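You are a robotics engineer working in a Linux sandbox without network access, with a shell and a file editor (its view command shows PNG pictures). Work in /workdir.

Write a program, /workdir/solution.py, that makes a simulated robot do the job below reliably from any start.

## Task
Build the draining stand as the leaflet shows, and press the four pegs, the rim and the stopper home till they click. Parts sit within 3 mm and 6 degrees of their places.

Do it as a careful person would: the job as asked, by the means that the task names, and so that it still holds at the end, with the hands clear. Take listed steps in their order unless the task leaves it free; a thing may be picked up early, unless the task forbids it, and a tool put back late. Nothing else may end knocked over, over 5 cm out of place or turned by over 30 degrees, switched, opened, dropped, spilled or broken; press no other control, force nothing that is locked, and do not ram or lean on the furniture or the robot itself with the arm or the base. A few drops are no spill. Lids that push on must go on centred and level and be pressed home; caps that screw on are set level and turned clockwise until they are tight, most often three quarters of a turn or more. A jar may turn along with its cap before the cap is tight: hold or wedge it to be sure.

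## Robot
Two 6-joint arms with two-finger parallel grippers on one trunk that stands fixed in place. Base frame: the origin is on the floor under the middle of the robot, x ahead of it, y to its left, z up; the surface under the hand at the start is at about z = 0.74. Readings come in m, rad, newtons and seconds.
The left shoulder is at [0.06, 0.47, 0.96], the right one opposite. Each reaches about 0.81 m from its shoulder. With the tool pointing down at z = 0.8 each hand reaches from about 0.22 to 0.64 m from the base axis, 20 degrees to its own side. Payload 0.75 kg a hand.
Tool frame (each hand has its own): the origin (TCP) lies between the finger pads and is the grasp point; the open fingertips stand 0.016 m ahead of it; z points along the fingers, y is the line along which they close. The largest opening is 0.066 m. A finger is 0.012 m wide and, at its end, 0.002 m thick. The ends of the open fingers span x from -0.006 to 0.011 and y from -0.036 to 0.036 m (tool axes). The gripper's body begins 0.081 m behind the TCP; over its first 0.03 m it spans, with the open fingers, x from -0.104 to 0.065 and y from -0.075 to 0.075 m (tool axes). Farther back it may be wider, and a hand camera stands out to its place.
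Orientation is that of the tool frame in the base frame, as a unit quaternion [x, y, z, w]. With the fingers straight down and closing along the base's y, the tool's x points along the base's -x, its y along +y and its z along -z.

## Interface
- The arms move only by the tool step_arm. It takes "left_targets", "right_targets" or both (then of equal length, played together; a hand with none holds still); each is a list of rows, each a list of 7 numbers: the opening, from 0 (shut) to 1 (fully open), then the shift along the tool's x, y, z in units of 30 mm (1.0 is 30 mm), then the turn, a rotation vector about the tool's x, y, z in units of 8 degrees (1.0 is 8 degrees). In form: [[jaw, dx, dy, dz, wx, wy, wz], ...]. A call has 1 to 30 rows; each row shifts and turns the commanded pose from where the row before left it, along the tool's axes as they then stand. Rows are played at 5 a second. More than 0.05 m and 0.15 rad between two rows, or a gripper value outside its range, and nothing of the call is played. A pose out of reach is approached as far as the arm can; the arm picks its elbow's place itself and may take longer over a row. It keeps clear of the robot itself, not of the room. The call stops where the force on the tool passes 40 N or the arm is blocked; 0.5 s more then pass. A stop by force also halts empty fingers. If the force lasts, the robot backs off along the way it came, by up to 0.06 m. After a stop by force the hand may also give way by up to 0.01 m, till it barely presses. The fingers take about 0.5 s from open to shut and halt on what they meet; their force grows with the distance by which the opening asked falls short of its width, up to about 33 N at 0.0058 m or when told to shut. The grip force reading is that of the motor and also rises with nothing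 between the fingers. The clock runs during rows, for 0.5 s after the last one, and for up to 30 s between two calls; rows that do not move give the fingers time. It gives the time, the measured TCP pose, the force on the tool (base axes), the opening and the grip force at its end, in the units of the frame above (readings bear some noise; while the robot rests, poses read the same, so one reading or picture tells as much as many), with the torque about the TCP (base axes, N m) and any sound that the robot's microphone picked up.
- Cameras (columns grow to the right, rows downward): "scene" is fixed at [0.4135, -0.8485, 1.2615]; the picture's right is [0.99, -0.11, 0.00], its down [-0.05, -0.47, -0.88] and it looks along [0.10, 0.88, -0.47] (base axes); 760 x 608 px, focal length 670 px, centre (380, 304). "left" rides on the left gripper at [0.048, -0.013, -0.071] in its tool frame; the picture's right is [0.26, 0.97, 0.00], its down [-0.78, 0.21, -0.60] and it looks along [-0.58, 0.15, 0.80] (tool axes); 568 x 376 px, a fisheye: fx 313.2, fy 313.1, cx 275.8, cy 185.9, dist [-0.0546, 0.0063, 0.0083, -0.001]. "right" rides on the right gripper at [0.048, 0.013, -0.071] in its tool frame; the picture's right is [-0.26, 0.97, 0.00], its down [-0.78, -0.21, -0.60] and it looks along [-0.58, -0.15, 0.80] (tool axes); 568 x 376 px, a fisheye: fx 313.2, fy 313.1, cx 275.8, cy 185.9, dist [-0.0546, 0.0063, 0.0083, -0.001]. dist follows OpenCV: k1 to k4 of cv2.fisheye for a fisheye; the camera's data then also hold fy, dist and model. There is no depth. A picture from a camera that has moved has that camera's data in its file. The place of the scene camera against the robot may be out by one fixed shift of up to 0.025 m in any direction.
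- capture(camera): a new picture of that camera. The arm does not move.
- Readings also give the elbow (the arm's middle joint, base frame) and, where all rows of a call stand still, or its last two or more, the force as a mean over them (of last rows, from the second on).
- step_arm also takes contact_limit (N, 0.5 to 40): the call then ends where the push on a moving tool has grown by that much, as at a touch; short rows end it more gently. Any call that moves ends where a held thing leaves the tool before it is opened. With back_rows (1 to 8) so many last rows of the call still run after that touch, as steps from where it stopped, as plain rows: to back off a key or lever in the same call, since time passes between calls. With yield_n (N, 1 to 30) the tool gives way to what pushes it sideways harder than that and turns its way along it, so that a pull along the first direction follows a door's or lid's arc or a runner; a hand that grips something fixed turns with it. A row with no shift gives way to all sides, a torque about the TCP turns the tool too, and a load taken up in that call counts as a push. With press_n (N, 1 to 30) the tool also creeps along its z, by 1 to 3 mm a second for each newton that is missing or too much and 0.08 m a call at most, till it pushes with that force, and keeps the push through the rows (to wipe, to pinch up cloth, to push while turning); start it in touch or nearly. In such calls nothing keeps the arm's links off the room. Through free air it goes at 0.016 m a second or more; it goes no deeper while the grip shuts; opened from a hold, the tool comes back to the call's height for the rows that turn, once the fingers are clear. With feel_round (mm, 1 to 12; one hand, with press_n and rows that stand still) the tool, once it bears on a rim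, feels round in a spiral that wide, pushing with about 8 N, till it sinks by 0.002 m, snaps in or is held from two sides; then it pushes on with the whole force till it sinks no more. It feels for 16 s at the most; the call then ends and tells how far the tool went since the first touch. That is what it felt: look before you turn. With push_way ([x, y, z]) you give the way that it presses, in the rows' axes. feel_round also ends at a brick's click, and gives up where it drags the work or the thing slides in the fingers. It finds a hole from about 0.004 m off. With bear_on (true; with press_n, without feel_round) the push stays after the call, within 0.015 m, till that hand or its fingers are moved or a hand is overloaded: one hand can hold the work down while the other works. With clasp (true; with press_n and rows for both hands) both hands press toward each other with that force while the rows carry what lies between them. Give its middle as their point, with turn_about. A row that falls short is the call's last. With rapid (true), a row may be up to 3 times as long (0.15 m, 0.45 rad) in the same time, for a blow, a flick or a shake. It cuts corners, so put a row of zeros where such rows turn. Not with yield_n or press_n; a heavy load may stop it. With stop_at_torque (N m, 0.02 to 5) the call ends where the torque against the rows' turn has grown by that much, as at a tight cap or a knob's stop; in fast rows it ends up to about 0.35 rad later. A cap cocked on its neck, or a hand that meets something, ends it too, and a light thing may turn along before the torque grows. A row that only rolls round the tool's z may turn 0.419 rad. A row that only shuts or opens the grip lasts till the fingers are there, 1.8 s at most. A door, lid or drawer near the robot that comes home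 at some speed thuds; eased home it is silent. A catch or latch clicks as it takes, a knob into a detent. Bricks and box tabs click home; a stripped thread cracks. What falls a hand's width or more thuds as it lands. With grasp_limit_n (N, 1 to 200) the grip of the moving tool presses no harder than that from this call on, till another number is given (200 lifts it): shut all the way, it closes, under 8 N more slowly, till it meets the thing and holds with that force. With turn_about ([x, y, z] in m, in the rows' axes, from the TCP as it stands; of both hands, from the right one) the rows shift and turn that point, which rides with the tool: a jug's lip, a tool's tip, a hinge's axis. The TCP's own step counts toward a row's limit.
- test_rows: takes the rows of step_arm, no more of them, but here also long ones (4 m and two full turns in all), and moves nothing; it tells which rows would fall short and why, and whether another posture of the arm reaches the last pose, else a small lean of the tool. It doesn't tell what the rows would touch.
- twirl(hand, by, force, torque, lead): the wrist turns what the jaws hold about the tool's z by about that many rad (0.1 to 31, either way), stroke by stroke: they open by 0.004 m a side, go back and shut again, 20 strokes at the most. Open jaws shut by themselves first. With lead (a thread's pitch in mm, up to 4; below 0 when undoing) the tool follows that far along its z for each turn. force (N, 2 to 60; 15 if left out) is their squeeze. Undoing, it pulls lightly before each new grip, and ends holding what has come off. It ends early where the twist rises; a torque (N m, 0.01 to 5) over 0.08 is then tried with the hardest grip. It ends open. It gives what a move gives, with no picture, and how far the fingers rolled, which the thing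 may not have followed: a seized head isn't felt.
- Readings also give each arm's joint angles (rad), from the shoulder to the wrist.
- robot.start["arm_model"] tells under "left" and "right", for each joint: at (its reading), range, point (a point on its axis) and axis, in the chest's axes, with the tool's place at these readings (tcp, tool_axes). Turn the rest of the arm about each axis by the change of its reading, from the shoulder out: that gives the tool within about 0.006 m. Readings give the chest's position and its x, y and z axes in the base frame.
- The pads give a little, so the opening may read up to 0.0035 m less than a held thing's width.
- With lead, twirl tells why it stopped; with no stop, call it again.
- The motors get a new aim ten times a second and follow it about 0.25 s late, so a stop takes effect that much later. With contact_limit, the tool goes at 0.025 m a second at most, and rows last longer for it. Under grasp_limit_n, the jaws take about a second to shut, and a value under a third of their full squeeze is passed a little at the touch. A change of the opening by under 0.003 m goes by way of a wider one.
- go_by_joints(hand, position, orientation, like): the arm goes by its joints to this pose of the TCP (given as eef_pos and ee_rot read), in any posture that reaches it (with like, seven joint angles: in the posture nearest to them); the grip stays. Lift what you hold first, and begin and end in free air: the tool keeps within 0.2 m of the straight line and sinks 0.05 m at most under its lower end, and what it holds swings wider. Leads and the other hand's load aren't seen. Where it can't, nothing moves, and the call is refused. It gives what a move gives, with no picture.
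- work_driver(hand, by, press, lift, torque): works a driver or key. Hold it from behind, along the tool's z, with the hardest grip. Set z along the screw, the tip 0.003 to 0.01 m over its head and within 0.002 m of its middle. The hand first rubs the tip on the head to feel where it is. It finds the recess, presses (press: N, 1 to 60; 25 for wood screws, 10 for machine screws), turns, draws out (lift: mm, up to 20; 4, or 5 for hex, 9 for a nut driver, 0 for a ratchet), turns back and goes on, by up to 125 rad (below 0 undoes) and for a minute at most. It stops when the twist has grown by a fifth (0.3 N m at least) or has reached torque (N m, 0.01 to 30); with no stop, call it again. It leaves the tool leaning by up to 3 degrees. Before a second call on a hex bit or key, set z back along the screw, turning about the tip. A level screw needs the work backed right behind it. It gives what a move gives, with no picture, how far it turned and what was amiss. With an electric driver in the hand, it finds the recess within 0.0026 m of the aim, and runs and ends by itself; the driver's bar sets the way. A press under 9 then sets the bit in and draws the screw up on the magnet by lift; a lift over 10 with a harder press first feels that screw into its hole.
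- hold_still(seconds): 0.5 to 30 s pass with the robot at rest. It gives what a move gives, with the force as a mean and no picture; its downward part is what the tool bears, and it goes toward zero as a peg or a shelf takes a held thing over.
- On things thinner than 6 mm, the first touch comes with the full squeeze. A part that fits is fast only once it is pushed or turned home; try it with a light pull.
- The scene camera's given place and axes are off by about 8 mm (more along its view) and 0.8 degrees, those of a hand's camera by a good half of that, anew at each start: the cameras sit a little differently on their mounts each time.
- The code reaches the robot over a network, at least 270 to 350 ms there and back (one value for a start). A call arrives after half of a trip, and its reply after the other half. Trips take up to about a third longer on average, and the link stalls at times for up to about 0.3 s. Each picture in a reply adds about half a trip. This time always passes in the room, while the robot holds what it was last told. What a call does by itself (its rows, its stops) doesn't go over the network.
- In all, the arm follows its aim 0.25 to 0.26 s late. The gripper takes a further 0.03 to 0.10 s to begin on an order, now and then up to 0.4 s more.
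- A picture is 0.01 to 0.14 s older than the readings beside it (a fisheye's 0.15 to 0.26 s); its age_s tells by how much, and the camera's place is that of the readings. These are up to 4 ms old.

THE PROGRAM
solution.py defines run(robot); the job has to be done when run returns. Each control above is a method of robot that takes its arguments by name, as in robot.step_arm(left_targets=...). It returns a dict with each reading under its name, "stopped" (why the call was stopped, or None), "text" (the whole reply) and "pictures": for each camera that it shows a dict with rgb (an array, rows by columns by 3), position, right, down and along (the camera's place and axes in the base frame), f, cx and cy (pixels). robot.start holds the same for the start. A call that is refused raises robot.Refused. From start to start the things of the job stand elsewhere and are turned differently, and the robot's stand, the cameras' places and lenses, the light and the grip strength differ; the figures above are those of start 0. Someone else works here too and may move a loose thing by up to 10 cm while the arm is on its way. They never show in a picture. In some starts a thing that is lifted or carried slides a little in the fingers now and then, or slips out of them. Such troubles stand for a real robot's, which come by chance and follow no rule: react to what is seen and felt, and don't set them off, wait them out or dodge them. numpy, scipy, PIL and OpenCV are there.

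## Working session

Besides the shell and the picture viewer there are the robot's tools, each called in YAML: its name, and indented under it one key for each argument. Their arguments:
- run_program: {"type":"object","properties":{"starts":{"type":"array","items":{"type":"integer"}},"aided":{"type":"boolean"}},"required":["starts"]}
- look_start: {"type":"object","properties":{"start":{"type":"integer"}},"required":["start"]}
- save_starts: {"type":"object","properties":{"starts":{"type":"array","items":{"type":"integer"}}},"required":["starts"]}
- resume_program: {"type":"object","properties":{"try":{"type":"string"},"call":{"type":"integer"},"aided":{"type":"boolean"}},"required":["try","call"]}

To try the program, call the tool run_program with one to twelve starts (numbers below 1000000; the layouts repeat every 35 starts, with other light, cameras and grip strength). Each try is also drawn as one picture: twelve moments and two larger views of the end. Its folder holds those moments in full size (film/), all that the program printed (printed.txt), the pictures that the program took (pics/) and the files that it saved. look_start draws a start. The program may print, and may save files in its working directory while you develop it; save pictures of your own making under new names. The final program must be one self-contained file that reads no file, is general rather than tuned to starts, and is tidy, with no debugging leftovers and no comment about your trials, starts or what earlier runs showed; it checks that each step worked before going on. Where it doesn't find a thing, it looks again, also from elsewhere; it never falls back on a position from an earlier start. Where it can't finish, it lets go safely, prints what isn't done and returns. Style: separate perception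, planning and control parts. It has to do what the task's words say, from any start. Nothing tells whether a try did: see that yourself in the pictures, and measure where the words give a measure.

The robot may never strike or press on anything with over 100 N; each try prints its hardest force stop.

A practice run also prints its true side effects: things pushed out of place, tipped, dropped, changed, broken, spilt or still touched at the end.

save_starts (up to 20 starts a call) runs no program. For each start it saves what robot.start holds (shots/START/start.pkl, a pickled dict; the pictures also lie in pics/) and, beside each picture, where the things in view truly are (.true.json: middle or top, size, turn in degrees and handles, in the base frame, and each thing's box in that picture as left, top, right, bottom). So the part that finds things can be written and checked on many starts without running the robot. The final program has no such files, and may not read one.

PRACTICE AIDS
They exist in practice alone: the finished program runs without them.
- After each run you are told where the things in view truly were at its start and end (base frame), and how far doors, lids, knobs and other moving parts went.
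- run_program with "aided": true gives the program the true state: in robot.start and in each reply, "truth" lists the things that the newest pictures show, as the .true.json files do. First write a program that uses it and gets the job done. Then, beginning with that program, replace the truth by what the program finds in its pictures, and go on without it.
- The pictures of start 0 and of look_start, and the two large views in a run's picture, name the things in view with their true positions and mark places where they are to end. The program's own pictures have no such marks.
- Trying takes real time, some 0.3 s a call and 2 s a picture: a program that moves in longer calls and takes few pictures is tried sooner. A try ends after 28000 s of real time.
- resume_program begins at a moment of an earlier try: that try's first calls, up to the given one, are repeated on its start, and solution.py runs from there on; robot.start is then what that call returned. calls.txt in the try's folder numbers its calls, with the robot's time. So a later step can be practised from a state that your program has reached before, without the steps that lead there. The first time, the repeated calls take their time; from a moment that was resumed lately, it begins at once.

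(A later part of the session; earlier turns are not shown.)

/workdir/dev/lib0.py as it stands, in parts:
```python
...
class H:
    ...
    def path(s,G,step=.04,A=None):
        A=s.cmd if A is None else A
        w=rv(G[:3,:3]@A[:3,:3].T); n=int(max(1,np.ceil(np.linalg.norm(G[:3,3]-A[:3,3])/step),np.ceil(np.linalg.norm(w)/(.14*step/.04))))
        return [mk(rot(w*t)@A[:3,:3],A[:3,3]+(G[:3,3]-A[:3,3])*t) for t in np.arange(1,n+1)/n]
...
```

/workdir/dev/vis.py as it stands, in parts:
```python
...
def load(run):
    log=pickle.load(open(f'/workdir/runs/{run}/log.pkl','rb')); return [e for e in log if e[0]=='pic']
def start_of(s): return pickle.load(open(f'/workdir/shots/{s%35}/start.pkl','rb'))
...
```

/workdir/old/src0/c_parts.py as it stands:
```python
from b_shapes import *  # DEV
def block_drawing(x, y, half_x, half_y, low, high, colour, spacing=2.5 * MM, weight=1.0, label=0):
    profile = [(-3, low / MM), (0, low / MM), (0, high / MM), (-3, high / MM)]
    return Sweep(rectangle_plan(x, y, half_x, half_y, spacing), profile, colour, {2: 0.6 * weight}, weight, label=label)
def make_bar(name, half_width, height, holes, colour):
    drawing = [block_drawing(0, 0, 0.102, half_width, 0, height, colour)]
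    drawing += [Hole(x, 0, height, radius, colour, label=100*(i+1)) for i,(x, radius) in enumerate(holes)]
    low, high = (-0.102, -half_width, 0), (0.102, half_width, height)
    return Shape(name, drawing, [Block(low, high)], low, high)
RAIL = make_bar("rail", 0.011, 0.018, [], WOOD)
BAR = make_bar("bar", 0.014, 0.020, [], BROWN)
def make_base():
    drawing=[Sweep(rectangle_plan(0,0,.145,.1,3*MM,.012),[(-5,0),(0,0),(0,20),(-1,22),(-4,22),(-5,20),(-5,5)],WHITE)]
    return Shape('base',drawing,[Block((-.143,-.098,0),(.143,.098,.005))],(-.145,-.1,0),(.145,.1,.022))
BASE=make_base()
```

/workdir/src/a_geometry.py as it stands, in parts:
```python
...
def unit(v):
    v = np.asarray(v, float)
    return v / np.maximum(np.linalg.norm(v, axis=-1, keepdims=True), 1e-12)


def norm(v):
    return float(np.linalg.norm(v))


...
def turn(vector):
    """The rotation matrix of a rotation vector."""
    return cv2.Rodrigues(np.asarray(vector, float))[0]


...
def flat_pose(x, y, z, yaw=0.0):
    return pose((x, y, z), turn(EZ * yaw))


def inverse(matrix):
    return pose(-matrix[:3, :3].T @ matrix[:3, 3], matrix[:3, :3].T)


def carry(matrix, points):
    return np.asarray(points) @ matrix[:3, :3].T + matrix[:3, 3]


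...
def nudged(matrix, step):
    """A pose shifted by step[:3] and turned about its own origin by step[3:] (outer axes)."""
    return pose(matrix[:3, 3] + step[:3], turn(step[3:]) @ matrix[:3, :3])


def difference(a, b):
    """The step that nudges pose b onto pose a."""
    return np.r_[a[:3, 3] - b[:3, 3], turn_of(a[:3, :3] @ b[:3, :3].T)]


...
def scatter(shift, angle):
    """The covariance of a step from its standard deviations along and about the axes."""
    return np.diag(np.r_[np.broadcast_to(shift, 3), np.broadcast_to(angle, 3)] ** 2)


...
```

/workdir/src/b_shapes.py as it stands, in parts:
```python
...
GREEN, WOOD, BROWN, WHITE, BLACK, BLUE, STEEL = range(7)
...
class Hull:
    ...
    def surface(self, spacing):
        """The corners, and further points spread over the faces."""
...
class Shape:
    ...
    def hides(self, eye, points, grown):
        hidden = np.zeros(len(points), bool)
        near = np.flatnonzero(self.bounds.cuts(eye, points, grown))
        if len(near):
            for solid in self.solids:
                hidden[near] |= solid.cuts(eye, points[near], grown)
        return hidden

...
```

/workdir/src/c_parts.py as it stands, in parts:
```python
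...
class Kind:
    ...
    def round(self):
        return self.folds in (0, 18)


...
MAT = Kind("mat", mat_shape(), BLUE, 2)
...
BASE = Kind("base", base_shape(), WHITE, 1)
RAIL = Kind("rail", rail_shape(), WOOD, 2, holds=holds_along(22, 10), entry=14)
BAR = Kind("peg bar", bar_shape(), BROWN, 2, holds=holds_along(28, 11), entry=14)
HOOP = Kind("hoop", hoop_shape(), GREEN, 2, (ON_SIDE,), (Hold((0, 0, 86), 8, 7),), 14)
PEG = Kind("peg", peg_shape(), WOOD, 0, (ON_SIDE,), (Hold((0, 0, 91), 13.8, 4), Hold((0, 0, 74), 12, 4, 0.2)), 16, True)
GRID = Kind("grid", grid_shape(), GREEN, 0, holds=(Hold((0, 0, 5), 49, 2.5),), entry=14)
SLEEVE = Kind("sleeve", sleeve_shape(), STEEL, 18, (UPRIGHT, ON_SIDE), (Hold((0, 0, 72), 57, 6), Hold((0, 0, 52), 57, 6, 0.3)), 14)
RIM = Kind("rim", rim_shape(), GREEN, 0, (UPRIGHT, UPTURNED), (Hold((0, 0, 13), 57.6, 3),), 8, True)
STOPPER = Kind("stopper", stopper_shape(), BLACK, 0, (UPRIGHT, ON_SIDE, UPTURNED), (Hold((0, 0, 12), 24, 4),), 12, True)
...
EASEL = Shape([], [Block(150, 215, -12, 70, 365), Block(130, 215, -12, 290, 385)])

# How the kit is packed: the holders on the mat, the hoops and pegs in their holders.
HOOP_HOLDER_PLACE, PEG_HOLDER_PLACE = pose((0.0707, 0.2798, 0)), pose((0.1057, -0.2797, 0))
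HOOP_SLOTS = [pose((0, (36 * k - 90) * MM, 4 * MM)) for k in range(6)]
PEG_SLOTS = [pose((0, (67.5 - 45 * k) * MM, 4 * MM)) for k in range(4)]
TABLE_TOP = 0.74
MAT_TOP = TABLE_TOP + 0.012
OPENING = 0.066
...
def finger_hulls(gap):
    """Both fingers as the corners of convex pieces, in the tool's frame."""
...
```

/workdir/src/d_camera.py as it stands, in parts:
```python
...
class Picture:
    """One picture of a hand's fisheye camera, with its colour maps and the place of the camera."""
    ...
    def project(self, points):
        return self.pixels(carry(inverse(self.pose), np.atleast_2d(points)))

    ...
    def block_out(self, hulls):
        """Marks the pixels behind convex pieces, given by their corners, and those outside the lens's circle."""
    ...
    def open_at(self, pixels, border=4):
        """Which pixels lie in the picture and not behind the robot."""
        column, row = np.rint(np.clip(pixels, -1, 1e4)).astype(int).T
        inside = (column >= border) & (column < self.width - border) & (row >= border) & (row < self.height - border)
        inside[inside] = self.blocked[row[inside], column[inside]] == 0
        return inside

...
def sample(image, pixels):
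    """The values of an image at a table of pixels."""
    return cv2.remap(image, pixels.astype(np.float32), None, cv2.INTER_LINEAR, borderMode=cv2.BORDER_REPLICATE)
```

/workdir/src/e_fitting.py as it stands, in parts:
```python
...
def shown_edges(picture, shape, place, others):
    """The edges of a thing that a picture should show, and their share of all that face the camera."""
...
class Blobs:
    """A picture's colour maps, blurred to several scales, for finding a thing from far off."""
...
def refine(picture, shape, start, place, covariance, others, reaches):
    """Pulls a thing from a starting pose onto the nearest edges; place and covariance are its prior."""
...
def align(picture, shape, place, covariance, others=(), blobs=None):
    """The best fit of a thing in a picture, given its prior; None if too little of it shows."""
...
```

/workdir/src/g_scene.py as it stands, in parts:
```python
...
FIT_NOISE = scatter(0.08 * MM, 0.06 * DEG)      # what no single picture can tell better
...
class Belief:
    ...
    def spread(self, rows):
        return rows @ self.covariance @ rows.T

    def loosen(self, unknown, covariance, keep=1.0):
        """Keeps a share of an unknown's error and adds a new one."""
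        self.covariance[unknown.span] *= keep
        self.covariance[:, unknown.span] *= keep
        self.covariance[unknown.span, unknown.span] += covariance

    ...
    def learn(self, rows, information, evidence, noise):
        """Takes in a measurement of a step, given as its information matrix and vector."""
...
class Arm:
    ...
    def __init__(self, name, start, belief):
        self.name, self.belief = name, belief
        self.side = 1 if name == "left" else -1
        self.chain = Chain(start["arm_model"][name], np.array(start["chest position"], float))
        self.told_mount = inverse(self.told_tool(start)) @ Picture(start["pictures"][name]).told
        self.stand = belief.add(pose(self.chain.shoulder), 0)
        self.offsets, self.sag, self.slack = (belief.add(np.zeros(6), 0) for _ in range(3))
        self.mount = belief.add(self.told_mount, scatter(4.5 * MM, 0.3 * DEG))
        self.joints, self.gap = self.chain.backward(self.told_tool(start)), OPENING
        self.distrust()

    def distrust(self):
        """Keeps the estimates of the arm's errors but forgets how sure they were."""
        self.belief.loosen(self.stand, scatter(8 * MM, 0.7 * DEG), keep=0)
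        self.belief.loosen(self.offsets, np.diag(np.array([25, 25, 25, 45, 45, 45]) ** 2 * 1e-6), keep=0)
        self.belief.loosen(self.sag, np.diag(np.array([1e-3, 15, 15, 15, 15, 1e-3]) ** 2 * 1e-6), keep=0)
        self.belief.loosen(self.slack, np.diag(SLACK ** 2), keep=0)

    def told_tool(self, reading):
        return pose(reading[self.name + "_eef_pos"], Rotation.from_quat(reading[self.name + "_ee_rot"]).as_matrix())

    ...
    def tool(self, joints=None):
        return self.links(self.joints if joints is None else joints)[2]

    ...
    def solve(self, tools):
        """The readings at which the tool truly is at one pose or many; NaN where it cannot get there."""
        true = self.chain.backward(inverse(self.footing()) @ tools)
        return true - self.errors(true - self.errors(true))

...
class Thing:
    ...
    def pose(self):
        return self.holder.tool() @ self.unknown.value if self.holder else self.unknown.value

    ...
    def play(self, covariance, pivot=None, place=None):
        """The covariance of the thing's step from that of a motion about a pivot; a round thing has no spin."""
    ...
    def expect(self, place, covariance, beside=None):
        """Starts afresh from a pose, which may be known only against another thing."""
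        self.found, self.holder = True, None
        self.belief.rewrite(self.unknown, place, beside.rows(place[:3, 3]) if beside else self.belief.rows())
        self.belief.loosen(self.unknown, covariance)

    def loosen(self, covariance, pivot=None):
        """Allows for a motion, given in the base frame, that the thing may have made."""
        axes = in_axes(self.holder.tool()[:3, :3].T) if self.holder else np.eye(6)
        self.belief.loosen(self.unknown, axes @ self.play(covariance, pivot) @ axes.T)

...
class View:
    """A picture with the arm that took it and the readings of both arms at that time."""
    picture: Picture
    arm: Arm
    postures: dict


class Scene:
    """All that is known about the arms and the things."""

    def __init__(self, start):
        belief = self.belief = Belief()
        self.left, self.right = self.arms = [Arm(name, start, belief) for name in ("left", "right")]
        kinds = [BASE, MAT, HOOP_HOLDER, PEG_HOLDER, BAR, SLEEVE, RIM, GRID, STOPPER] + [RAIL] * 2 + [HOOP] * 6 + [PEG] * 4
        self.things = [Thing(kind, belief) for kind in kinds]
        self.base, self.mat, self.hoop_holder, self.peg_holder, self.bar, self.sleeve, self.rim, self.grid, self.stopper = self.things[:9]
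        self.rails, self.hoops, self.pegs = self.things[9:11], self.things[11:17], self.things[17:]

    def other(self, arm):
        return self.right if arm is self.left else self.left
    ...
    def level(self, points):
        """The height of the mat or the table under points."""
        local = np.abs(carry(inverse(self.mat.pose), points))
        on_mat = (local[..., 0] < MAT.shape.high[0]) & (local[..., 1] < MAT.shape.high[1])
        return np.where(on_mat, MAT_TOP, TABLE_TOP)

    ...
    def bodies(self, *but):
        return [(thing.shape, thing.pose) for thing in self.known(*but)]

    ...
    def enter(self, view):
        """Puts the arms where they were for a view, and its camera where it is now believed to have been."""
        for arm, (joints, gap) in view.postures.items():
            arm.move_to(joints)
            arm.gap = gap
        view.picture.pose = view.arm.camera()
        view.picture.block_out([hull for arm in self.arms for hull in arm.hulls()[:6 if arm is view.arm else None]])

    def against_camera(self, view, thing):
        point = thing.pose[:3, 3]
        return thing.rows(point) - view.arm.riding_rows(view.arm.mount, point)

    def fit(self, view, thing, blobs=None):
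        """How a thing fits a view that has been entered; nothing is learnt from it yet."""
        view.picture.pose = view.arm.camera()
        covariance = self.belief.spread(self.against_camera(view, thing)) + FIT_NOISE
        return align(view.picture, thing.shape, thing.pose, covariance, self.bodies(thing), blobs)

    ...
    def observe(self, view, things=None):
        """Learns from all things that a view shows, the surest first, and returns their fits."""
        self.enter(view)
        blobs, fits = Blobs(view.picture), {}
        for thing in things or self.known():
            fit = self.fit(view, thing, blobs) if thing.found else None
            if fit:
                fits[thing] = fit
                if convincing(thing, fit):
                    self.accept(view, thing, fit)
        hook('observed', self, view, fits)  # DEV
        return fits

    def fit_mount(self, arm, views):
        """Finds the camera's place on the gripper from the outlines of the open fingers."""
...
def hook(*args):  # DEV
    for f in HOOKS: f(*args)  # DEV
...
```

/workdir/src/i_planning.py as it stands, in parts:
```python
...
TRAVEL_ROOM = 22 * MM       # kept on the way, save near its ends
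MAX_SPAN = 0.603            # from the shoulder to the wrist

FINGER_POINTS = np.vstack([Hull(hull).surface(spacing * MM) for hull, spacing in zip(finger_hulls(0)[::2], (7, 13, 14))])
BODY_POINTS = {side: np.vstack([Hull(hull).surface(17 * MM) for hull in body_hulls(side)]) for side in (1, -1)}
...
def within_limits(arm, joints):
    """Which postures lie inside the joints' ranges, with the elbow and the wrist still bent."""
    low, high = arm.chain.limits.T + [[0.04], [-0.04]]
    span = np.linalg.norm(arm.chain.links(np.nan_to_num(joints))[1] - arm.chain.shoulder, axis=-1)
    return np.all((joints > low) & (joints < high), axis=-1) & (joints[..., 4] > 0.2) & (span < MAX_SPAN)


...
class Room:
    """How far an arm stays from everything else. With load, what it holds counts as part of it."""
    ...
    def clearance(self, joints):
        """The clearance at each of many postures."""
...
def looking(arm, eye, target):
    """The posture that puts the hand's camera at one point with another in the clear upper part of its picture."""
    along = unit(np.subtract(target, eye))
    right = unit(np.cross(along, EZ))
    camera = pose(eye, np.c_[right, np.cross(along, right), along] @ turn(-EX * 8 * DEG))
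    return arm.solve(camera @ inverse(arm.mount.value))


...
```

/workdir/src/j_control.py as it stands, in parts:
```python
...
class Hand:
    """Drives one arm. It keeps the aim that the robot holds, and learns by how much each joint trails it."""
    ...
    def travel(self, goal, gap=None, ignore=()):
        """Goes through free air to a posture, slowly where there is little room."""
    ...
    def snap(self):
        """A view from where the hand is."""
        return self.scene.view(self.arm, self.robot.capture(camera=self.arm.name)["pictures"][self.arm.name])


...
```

```bash
cd /workdir/src; python3 - <<'E'
def sub(f,a,b,n=1):
    s=open(f).read(); assert a in s,(f,a); open(f,'w').write(s.replace(a,b,n))
sub('i_planning.py','MAX_SPAN = 0.603','MAX_SPAN = 0.598')
sub('g_scene.py','''        self.told_mount = inverse(self.told_tool(start)) @ Picture(start["pictures"][name]).told
''','''        self.lens = Picture(start["pictures"][name])
        self.told_mount = self.lens.pose = inverse(self.told_tool(start)) @ self.lens.told
        self.lens.block_out(finger_hulls(OPENING))
''')
sub('g_scene.py','''self.things[11:17], self.things[17:]
''','''self.things[11:17], self.things[17:]
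        self.surveyed = False
''')
sub('g_scene.py','''    postures: dict
''','''    postures: dict

    @cached_property
    def blobs(self):
        return Blobs(self.picture)
''')
sub('g_scene.py','''    def fit(self, view, thing, blobs=None):''','''    def fit(self, view, thing):''')
sub('g_scene.py','''self.bodies(thing), blobs)''','''self.bodies(thing), view.blobs)''')
sub('g_scene.py','''        blobs, fits = Blobs(view.picture), {}
''','''        fits = {}
''')
sub('g_scene.py','''self.fit(view, thing, blobs) if''','''self.fit(view, thing) if''')
sub('c_parts.py','''HOOP_HOLDER_PLACE, PEG''','''MAT_PLACE = pose((0.48, 0.05, 0.752))
BASE_PLACE = flat_pose(0.0457, 0, 0, -np.pi / 2)
HOOP_HOLDER_PLACE, PEG''')
sub('c_parts.py','''# How the kit is packed: the holders on the mat,''','''# How the kit is laid out: roughly where the mat lies, the base and the holders on the mat,''')
E
cat > h_finding.py <<'E'
from g_scene import *  # DEV
# ======================================================================================
# Perception, part 4: finding the kit with arms that are not yet calibrated, and finding loose things.
# ======================================================================================


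def lying_flat(shift, yaw, rise=0.1 * MM, tilt=0.05 * DEG):
    """The covariance of a thing that rests on a level surface."""
    return scatter((shift, shift, rise), (tilt, tilt, yaw))


def lock_on_mat(scene, view):
    """Corrects a rough belief by laying the mat, less the base, over the blue of a picture."""
    scene.enter(view)
    picture, mat = view.picture, scene.mat
    pixels = np.mgrid[4:picture.width:7, 4:picture.height:7].reshape(2, -1).T
    blue, *others = (picture.colours[colour][pixels[:, 1], pixels[:, 0]] for colour in (BLUE, WOOD, BROWN, GREEN, BLACK))
    usable = picture.open_at(pixels) & (np.max(others, axis=0) < 0.3) & (picture.sights(pixels)[:, 2] < -0.35)
    blue, sights, eye = blue[usable], picture.sights(pixels[usable]), picture.pose[:3, 3]
    base_place = inverse(mat.pose) @ scene.base.pose

    def expected(place, width):
        start, ways = carry(inverse(place), eye), sights @ place[:3, :3]

        def outside(shape, frame, z):
            points = carry(inverse(frame), start + ways * ((z - start[2]) / ways[:, 2])[:, None])
            return (np.abs(points[:, :2]) - shape.high[:2]).max(axis=1)

        inside = np.min([-outside(MAT.shape, np.eye(4), 0)] + [outside(BASE.shape, base_place, z) for z in (0, 17 * MM)], axis=0)
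        return 0.5 + 0.5 * np.tanh(inside / width)

    rows, place = scene.against_camera(view, mat), mat.pose
    stiffness = np.linalg.inv(scene.belief.spread(rows) + FIT_NOISE)
    for width in np.repeat([40, 25, 15, 9, 5], 5) * MM:
        now = expected(place, width)
        slope = np.stack([(expected(nudged(place, 1e-5 * step), width) - now) / 1e-5 for step in np.eye(6)], axis=1)
        information = 0.3 * slope.T @ slope
        place = nudged(place, np.linalg.solve(information + stiffness, 0.3 * slope.T @ (blue - now) - stiffness @ difference(place, mat.pose)))
    moved = difference(place, mat.pose)
    scene.belief.learn(rows, information, (information + stiffness) @ moved, scatter(3 * MM, 0.4 * DEG))


def orient_base(scene, views):
    """Tells which way round the base lies, from its cup, spout and studs."""
    base, scores = scene.base, []
    for half_turn in (np.eye(4), flat_pose(0, 0, 0, np.pi)):
        fits = [align(view.picture, base.shape, base.pose @ half_turn, scatter(2 * MM, 0.5 * DEG), scene.bodies(base)) for view in views]
        scores.append(sum(fit.found for fit in fits if fit))
    if scores[1] > scores[0]:
        base.unknown.value = base.pose @ flat_pose(0, 0, 0, np.pi)


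def lay_out_kit(scene):
    """Expects the holders on the mat, and the hoops and pegs in them."""
    for holder, place, slots, parts in ((scene.hoop_holder, HOOP_HOLDER_PLACE, HOOP_SLOTS, scene.hoops),
                                        (scene.peg_holder, PEG_HOLDER_PLACE, PEG_SLOTS, scene.pegs)):
        holder.expect(scene.mat.pose @ place, lying_flat(5 * MM, 1.5 * DEG), scene.mat)
        for part, slot in zip(parts, slots):
            part.expect(holder.pose @ slot, part.play(lying_flat(0.5 * MM, 0.7 * DEG, 0.3 * MM, 1.2 * DEG), place=holder.pose @ slot), holder)


def calibrate(scene, views):
    """Finds the errors of both arms and the fixed part of the kit from the survey's views; tells how well they agree."""
    for arm in scene.arms:
        scene.fit_mount(arm, [view for view in views if view.arm is arm])
    scene.mat.expect(MAT_PLACE, lying_flat(60 * MM, 3 * DEG))
    scene.base.expect(MAT_PLACE @ BASE_PLACE, lying_flat(12 * MM, 3 * DEG), scene.mat)
    for _ in range(2):
        for arm in scene.arms:
            arm.distrust()
        scene.mat.expect(scene.mat.pose, lying_flat(60 * MM, 3 * DEG))
        scene.base.expect(scene.mat.pose @ BASE_PLACE, lying_flat(12 * MM, 3 * DEG), scene.mat)
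        for view in views:
            lock_on_mat(scene, view)
    lay_out_kit(scene)
    for second in (False, True):
        fits = [fit for view in views for fit in scene.observe(view).values()]
        if not second:
            orient_base(scene, views)
            scene.base.loosen(lying_flat(2 * MM, 0.5 * DEG))
    return sum(fit.found for fit in fits) / max(sum(fit.found / max(fit.agreement, 0.01) for fit in fits), 1)


CELL = 4 * MM
WORK_AREA = (0.24, 0.86, -0.58, 0.74)       # the part of the table that is searched: x from, to, y from, to
VIEW_NOISE = scatter(0.6 * MM, 0.3 * DEG)


class FloorMap:
    """Where, seen from above, several views agree on a colour that no known thing accounts for."""

    def __init__(self, scene, views, height):
        x0, x1, y0, y1 = WORK_AREA
        self.cells = np.stack(np.meshgrid(np.arange(x0, x1, CELL), np.arange(y0, y1, CELL), [0.0], indexing="ij"), axis=-1)[:, :, 0]
        self.cells[..., 2] = scene.level(self.cells) + height
        points, self.sightings = self.cells.reshape(-1, 3), []
        for view in views:
            picture, eye = view.picture, view.picture.pose[:3, 3]
            pixels = picture.project(points)
            shown = np.flatnonzero(picture.open_at(pixels) & (unit(points - eye)[:, 2] < -0.3))
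            beyond = points[shown] + (points[shown] - eye) * (height / (eye[2] - points[shown, 2]))[:, None]
            for shape, place in scene.bodies(scene.mat, scene.base) + [(EASEL, scene.mat.pose)]:
                clear = ~shape.hides(carry(inverse(place), eye), carry(inverse(place), beyond), 3 * MM)
                shown, beyond = shown[clear], beyond[clear]
            weight = np.zeros(len(points))
            weight[shown] = np.linalg.norm(points[shown] - eye, axis=1) ** -3
            self.sightings.append((view, pixels.reshape(self.cells.shape[:2] + (2,)), weight.reshape(self.cells.shape[:2])))

    def evidence(self, colour):
        total, count = 0, 1e-9
        for view, pixels, weight in self.sightings:
            image = np.minimum(5 * view.blobs.map(STEEL, 4), 1) if colour == STEEL else view.picture.colours[colour]
            total, count = total + weight * sample(image, pixels), count + weight
        return np.where(count > 1, total / count - 0.3, 0).astype(np.float32)


def resting(shape, rotation, x, y, level):
    """The pose in which a thing, so turned, rests on a level with its middle over a point."""
    middle = rotation @ shape.middle
    return pose((x - middle[0], y - middle[1], level - (shape.skin @ rotation[2]).min()), rotation)


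def footprint(shape, rotation):
    flat = (shape.skin - shape.middle) @ rotation[:2].T / CELL
    half = int(shape.size / CELL) + 3
    image = np.zeros((2 * half + 1,) * 2, np.uint8)
    cv2.fillConvexPoly(image, cv2.convexHull(np.rint(flat[:, ::-1] + half).astype(np.int32)), 1)
    return image.astype(np.float32)


def guesses(scene, kind, views):
    """Poses in which a loose thing of a kind may lie, with the covariance of each."""
    found = []
    for rest in kind.rests:
        height = np.ptp(kind.shape.skin @ rest[2])
        floor = FloorMap(scene, views, 0.6 * height)
        evidence = floor.evidence(kind.colour)
        upright = abs(rest[2, 2]) > 0.9
        period = np.pi if upright or kind in (SLEEVE,) else 2 * np.pi
        yaws = [0.0] if kind.round and upright else np.arange(0, period, 7.5 * DEG if kind.shape.size > 0.06 else 30 * DEG)
        prints = [footprint(kind.shape, turn(EZ * yaw) @ rest) for yaw in yaws]
        scores = np.array([cv2.filter2D(evidence, -1, p, borderType=cv2.BORDER_CONSTANT) / p.sum() for p in prints])
        for _ in range(3):
            _, i, k = np.unravel_index(np.argmax(scores), scores.shape)
            order = np.argsort(-scores[:, i, k])[:1 if kind.shape.size > 0.06 else None]
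            for n in order if scores[:, i, k].max() > -0.15 else ():
                x, y = floor.cells[i, k, :2]
                found.append((scores[n, i, k], turn(EZ * yaws[n]) @ rest, x, y))
            near = np.linalg.norm(floor.cells[..., :2] - floor.cells[i, k, :2], axis=-1) < 0.03
            scores[:, near | (cv2.warpAffine(prints[order[0]], np.array([[1., 0, k - len(prints[0]) // 2], [0, 1, i - len(prints[0]) // 2]]), near.shape[::-1]) > 0)] = -1
    best = max((score for score, *_ in found), default=0)
    return [guess for score, rotation, x, y in found if score > min(0.4 * best, best - 0.1) for guess in supports(scene, kind, rotation, x, y)]


def supports(scene, kind, rotation, x, y):
    """How a thing may rest over a point: flat on the mat or the table, or leaning on the mat's edge."""
    shape = kind.shape
    levels = scene.level(carry(resting(shape, rotation, x, y, 0), shape.skin))
    on_mat = np.mean(levels > TABLE_TOP)
    shift, yaw = (9 * MM, 12 * DEG) if kind is SLEEVE else (4 * MM, 4 * DEG if shape.size > 0.06 else 12 * DEG)
    flat = [level for level, possible in ((MAT_TOP, on_mat > 0.3), (TABLE_TOP, on_mat < 0.2)) if possible]
    options = [(resting(shape, rotation, x, y, level), lying_flat(shift, yaw, 0.2 * MM, 0.2 * DEG), 1.0) for level in flat]
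    if 0 < on_mat < 0.75:
        local = carry(inverse(scene.mat.pose), (x, y, 0))
        axis = int(np.argmax(np.abs(local[:2]) - MAT.shape.high[:2]))
        hinge = np.cross(EZ, scene.mat.pose[:3, axis] * np.sign(local[axis]))
        reach = np.ptp(shape.skin @ rotation.T @ np.cross(hinge, EZ))
        for share in (0.95, 0.5):
            tilt = np.arctan2(MAT_TOP - TABLE_TOP, share * reach)
            place = resting(shape, turn(hinge * tilt) @ rotation, x, y, TABLE_TOP)
            options.append((place, lying_flat(shift, yaw, 1.5 * MM, 0.3 * tilt), 0.9))
    return options


def trial(scene, thing, place, covariance, views):
    """Fits a guess to several views in turn: the pose that comes of it and the share of its edges that are found."""
    others, covariance = scene.bodies(thing), thing.play(covariance, place=place)
    for view in views[:3]:
        fit = align(view.picture, thing.shape, place, covariance + FIT_NOISE, others, view.blobs)
        if fit and fit.agreement > 0.25:
            softened = np.linalg.solve(np.eye(6) + fit.information @ VIEW_NOISE, fit.information)
            place, covariance = fit.pose, np.linalg.inv(np.linalg.inv(covariance + FIT_NOISE) + 0.3 * softened)
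    fits = [fit for fit in (refine(view.picture, thing.shape, place, place, VIEW_NOISE, others, (3, 2)) for view in views) if fit]
    return place, sum(fit.agreement * fit.share for fit in fits) / (sum(fit.share for fit in fits) + 0.15)


def best_views(scene, thing, place, views, count):
    def worth(view):
        return shown_edges(view.picture, thing.shape, place, scene.bodies(thing))[1] / norm(view.picture.pose[:3, 3] - place[:3, 3])
    return sorted(views, key=worth, reverse=True)[:count]


def find_loose(scene, thing, views):
    """Looks for a thing anywhere on the table in some views; tells whether it was found."""
    thing.found, thing.holder, best = False, None, (0.0, None, None)
    for place, covariance, liking in guesses(scene, thing.kind, views):
        chosen = best_views(scene, thing, place, views, 4)
        fitted, agreement = trial(scene, thing, place, covariance, chosen)
        hook('trial', scene, thing, place, fitted, agreement * liking, chosen)  # DEV
        if agreement * liking > best[0]:
            best = (agreement * liking, fitted, covariance)
    score, place, covariance = best
    if score > 0.4:
        thing.expect(place, thing.play(np.minimum(covariance, scatter(2 * MM, 3 * DEG)), place=place), scene.mat)
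    hook('found', scene, thing, score)  # DEV
    return thing.found
E
cat > /workdir/dev/rec.py <<'E'
import pickle,cv2,numpy as np,os
class Rec:
    """wraps the robot, logs every reply (pictures as png bytes)"""
    def __init__(s,robot,name='log.pkl'):
        s.r=robot; s.Refused=robot.Refused; s.start=robot.start; s.f=open(name,'wb'); s.n=0; s.put('start',{},robot.start)
    def put(s,name,kw,rep):
        rep=dict(rep)
        if rep.get('pictures'): rep['pictures']={k:dict(v,rgb=cv2.imencode('.png',np.asarray(v['rgb']),[cv2.IMWRITE_PNG_COMPRESSION,1])[1]) for k,v in rep['pictures'].items()}
        pickle.dump((name,kw,rep),s.f); s.f.flush()
    def __getattr__(s,name):
        if name.startswith('__'): raise AttributeError(name)
        def call(**kw):
            s.n+=1
            try: rep=getattr(s.r,name)(**kw)
            except s.Refused as e: pickle.dump((name,kw,{'refused':str(e)}),s.f); raise
            s.put(name,kw,rep); return rep
        return call
def read(path):
    f=open(path,'rb'); out=[]
    while True:
        try: out.append(pickle.load(f))
        except EOFError: return out
def unpack(rep):
    rep=dict(rep)
    if rep.get('pictures'): rep['pictures']={k:dict(v,rgb=cv2.imdecode(v['rgb'],1)) for k,v in rep['pictures'].items()}
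    return rep
class End(BaseException): pass
class Replay:
    class Refused(Exception): pass
    def __init__(s,path,upto=None):
        s.log=read(path); s.start=unpack(s.log[0][2]); s.n=0; s.upto=upto or len(s.log)-1
    def __getattr__(s,name):
        if name.startswith('__'): raise AttributeError(name)
        def call(**kw):
            if s.n>=s.upto: raise End()
            s.n+=1; nm,k,rep=s.log[s.n]
            if nm!=name: print('replay diverged at',s.n,nm,name); raise End()
            if 'refused' in rep: raise s.Refused(rep['refused'])
            return unpack(rep)
        return call
E
cat > /workdir/dev/v1.py <<'E'
from vis import *
S=Scene(start_of(0))
SURVEY=[((0.36,0.17,1.10),(0.55,0.04)),((0.27,0.13,1.06),(0.44,0.03)),((0.43,0.25,1.07),(0.54,0.06)),((0.28,0.30,1.06),(0.45,0.28)),((0.44,0.36,1.07),(0.63,0.32)),((0.46,0.56,1.06),(0.60,0.40)),((0.27,0.50,1.06),(0.46,0.49)),((0.38,0.62,1.06),(0.40,0.42))]
for a in S.arms:
    for e,t in SURVEY:
        m=np.array([1,a.side,1]); q=looking(a,e*m,np.r_[t,.75]*m); print(q,within_limits(a,q),a.tool(q)[:3,3],a.tool(q)[:3,2],Room(S,a,alone=True).clearance(q[None]))
print(len(FINGER_POINTS),len(BODY_POINTS[1]),{k.name:len(k.shape.skin) for k in(RAIL,BAR,HOOP,PEG,GRID,SLEEVE,RIM,STOPPER,BASE)})
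E
cd /workdir/dev; time python3 v1.py
```

```text
[ 0.87 -0.1   2.18 -1.59  0.24 -1.68] True [0.39 0.15 1.02] [ 0.73 -0.5  -0.47] [0.04]
[ 1.24 -0.04  2.26 -1.6   0.61 -1.4 ] True [0.3  0.11 0.98] [ 0.75 -0.44 -0.49] [0.04]
[0.33 0.04 2.14 1.59 0.63 0.9 ] True [0.45 0.21 0.99] [ 0.45 -0.77 -0.45] [0.04]
[ 1.06 -0.43  2.6  -1.33  0.78 -1.52] True [0.31 0.3  0.98] [ 0.84 -0.1  -0.54] [0.04]
[ 0.32 -0.15  2.33 -2.27  0.13 -1.07] False [0.48 0.35 0.99] [ 0.85 -0.18 -0.5 ] [0.04]
[-0.56  0.19  1.97  1.25  1.19  0.82] True [0.49 0.53 0.98] [ 0.59 -0.67 -0.46] [0.04]
[-0.46 -0.89  2.85  1.18  0.47  1.47] True [0.31 0.5  0.98] [ 0.87 -0.05 -0.5 ] [0.04]
[-0.75  0.34  1.74  0.8   1.81  0.54] True [0.38 0.58 0.98] [ 0.09 -0.87 -0.48] [0.04]
[ 0.87 -0.1   2.19 -1.61  0.24 -1.66] True [ 0.39 -0.15  1.02] [ 0.73  0.5  -0.47] [0.04]
[ 1.24 -0.04  2.26 -1.61  0.61 -1.39] True [ 0.3  -0.11  0.98] [ 0.75  0.44 -0.48] [0.04]
[0.32 0.04 2.14 1.6  0.63 0.9 ] True [ 0.45 -0.21  0.99] [ 0.45  0.77 -0.45] [0.04]
[ 1.07 -0.43  2.6  -1.34  0.78 -1.51] True [ 0.31 -0.3   0.98] [ 0.84  0.1  -0.54] [0.04]
[ 0.32 -0.15  2.34 -2.3   0.13 -1.03] False [ 0.48 -0.35  0.99] [ 0.85  0.18 -0.5 ] [0.04]
[-0.56  0.2   1.97  1.25  1.19  0.82] True [ 0.49 -0.53  0.98] [ 0.59  0.67 -0.45] [0.04]
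[-0.46 -0.89  2.85  1.19  0.48  1.46] True [ 0.31 -0.5   0.98] [ 0.87  0.05 -0.5 ] [0.04]
[-0.75  0.34  1.73  0.8   1.81  0.54] True [ 0.38 -0.58  0.98] [ 0.09  0.87 -0.48] [0.04]
185 352 {'rail': 446, 'peg bar': 512, 'hoop': 204, 'peg': 126, 'grid': 207, 'sleeve': 672, 'rim': 212, 'stopper': 74, 'base': 3158}
real	0m0.732s
user	0m0.725s
sys	0m0.077s
```

```bash
cd /workdir/src; python3 - <<'E'
def sub(f,a,b,n=1):
    s=open(f).read(); assert a in s,(f,a); open(f,'w').write(s.replace(a,b,n))
sub('i_planning.py','right = unit(np.cross(along, EZ))','right = unit(np.cross(EZ, along))')
E
cd ../dev; python3 v1.py | head -8
```

```text
[ 0.77  0.36  1.16 -0.01  1.53 -0.09] True [0.41 0.14 1.03] [ 0.07 -0.05 -1.  ] [0.04]
[ 0.97  0.27  1.44 -0.03  1.37  0.19] True [0.32 0.1  0.99] [ 0.06 -0.04 -1.  ] [0.04]
[ 0.57  0.37  1.26  0.05  1.43 -0.74] True [0.46 0.2  1.  ] [ 0.05 -0.09 -0.99] [0.04]
[ 0.58 -0.1   1.92 -0.    1.31  0.2 ] True [0.33 0.29 0.99] [ 0.01 -0.   -1.  ] [0.04]
[ 0.27  0.28  1.39 -0.    1.42 -0.19] True [0.49 0.35 1.  ] [ 0.05 -0.01 -1.  ] [0.04]
[-0.15  0.25  1.46  0.09  1.37 -1.28] True [0.5  0.52 0.99] [ 0.07 -0.08 -0.99] [0.04]
[-0.11 -0.32  2.13  0.01  1.27 -0.43] True [0.32 0.5  0.99] [ 0.05 -0.   -1.  ] [0.04]
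[-0.33 -0.03  1.83  0.08  1.36 -2.08] True [0.39 0.57 0.99] [ 0.01 -0.08 -1.  ] [0.04]
```

```bash
cd /workdir; cat > solution.py <<'E'
import sys; sys.path[:0]=['/workdir/dev','/workdir/src']
from j_control import *
from rec import Rec
SURVEY=[((0.36,0.17,1.10),(0.54,0.04)),((0.43,0.25,1.05),(0.53,0.06)),((0.26,0.13,1.06),(0.40,0.03)),((0.27,0.31,1.06),(0.42,0.28)),((0.46,0.34,1.07),(0.66,0.30)),((0.48,0.56,1.05),(0.60,0.42)),((0.27,0.50,1.06),(0.43,0.49)),((0.38,0.60,1.05),(0.39,0.42))]
def run(robot):
    robot=Rec(robot); S=Scene(robot.start); H=[Hand(robot,S,a) for a in S.arms]
    park=lambda a:a.solve(pose((.27,.5*a.side,1.03),turn(EY*np.pi)))
    H[1].travel(park(S.right))
    for h in H:
        a=h.arm
        for e,t in SURVEY:
            m=np.array([1,a.side,1]); q=looking(a,e*m,np.r_[t,.75]*m); h.travel(q); h.snap()
            if False: print(np.round((a.joints-q)*1e3,1))
        h.travel(park(a))
E
```

```text
(no output)
```

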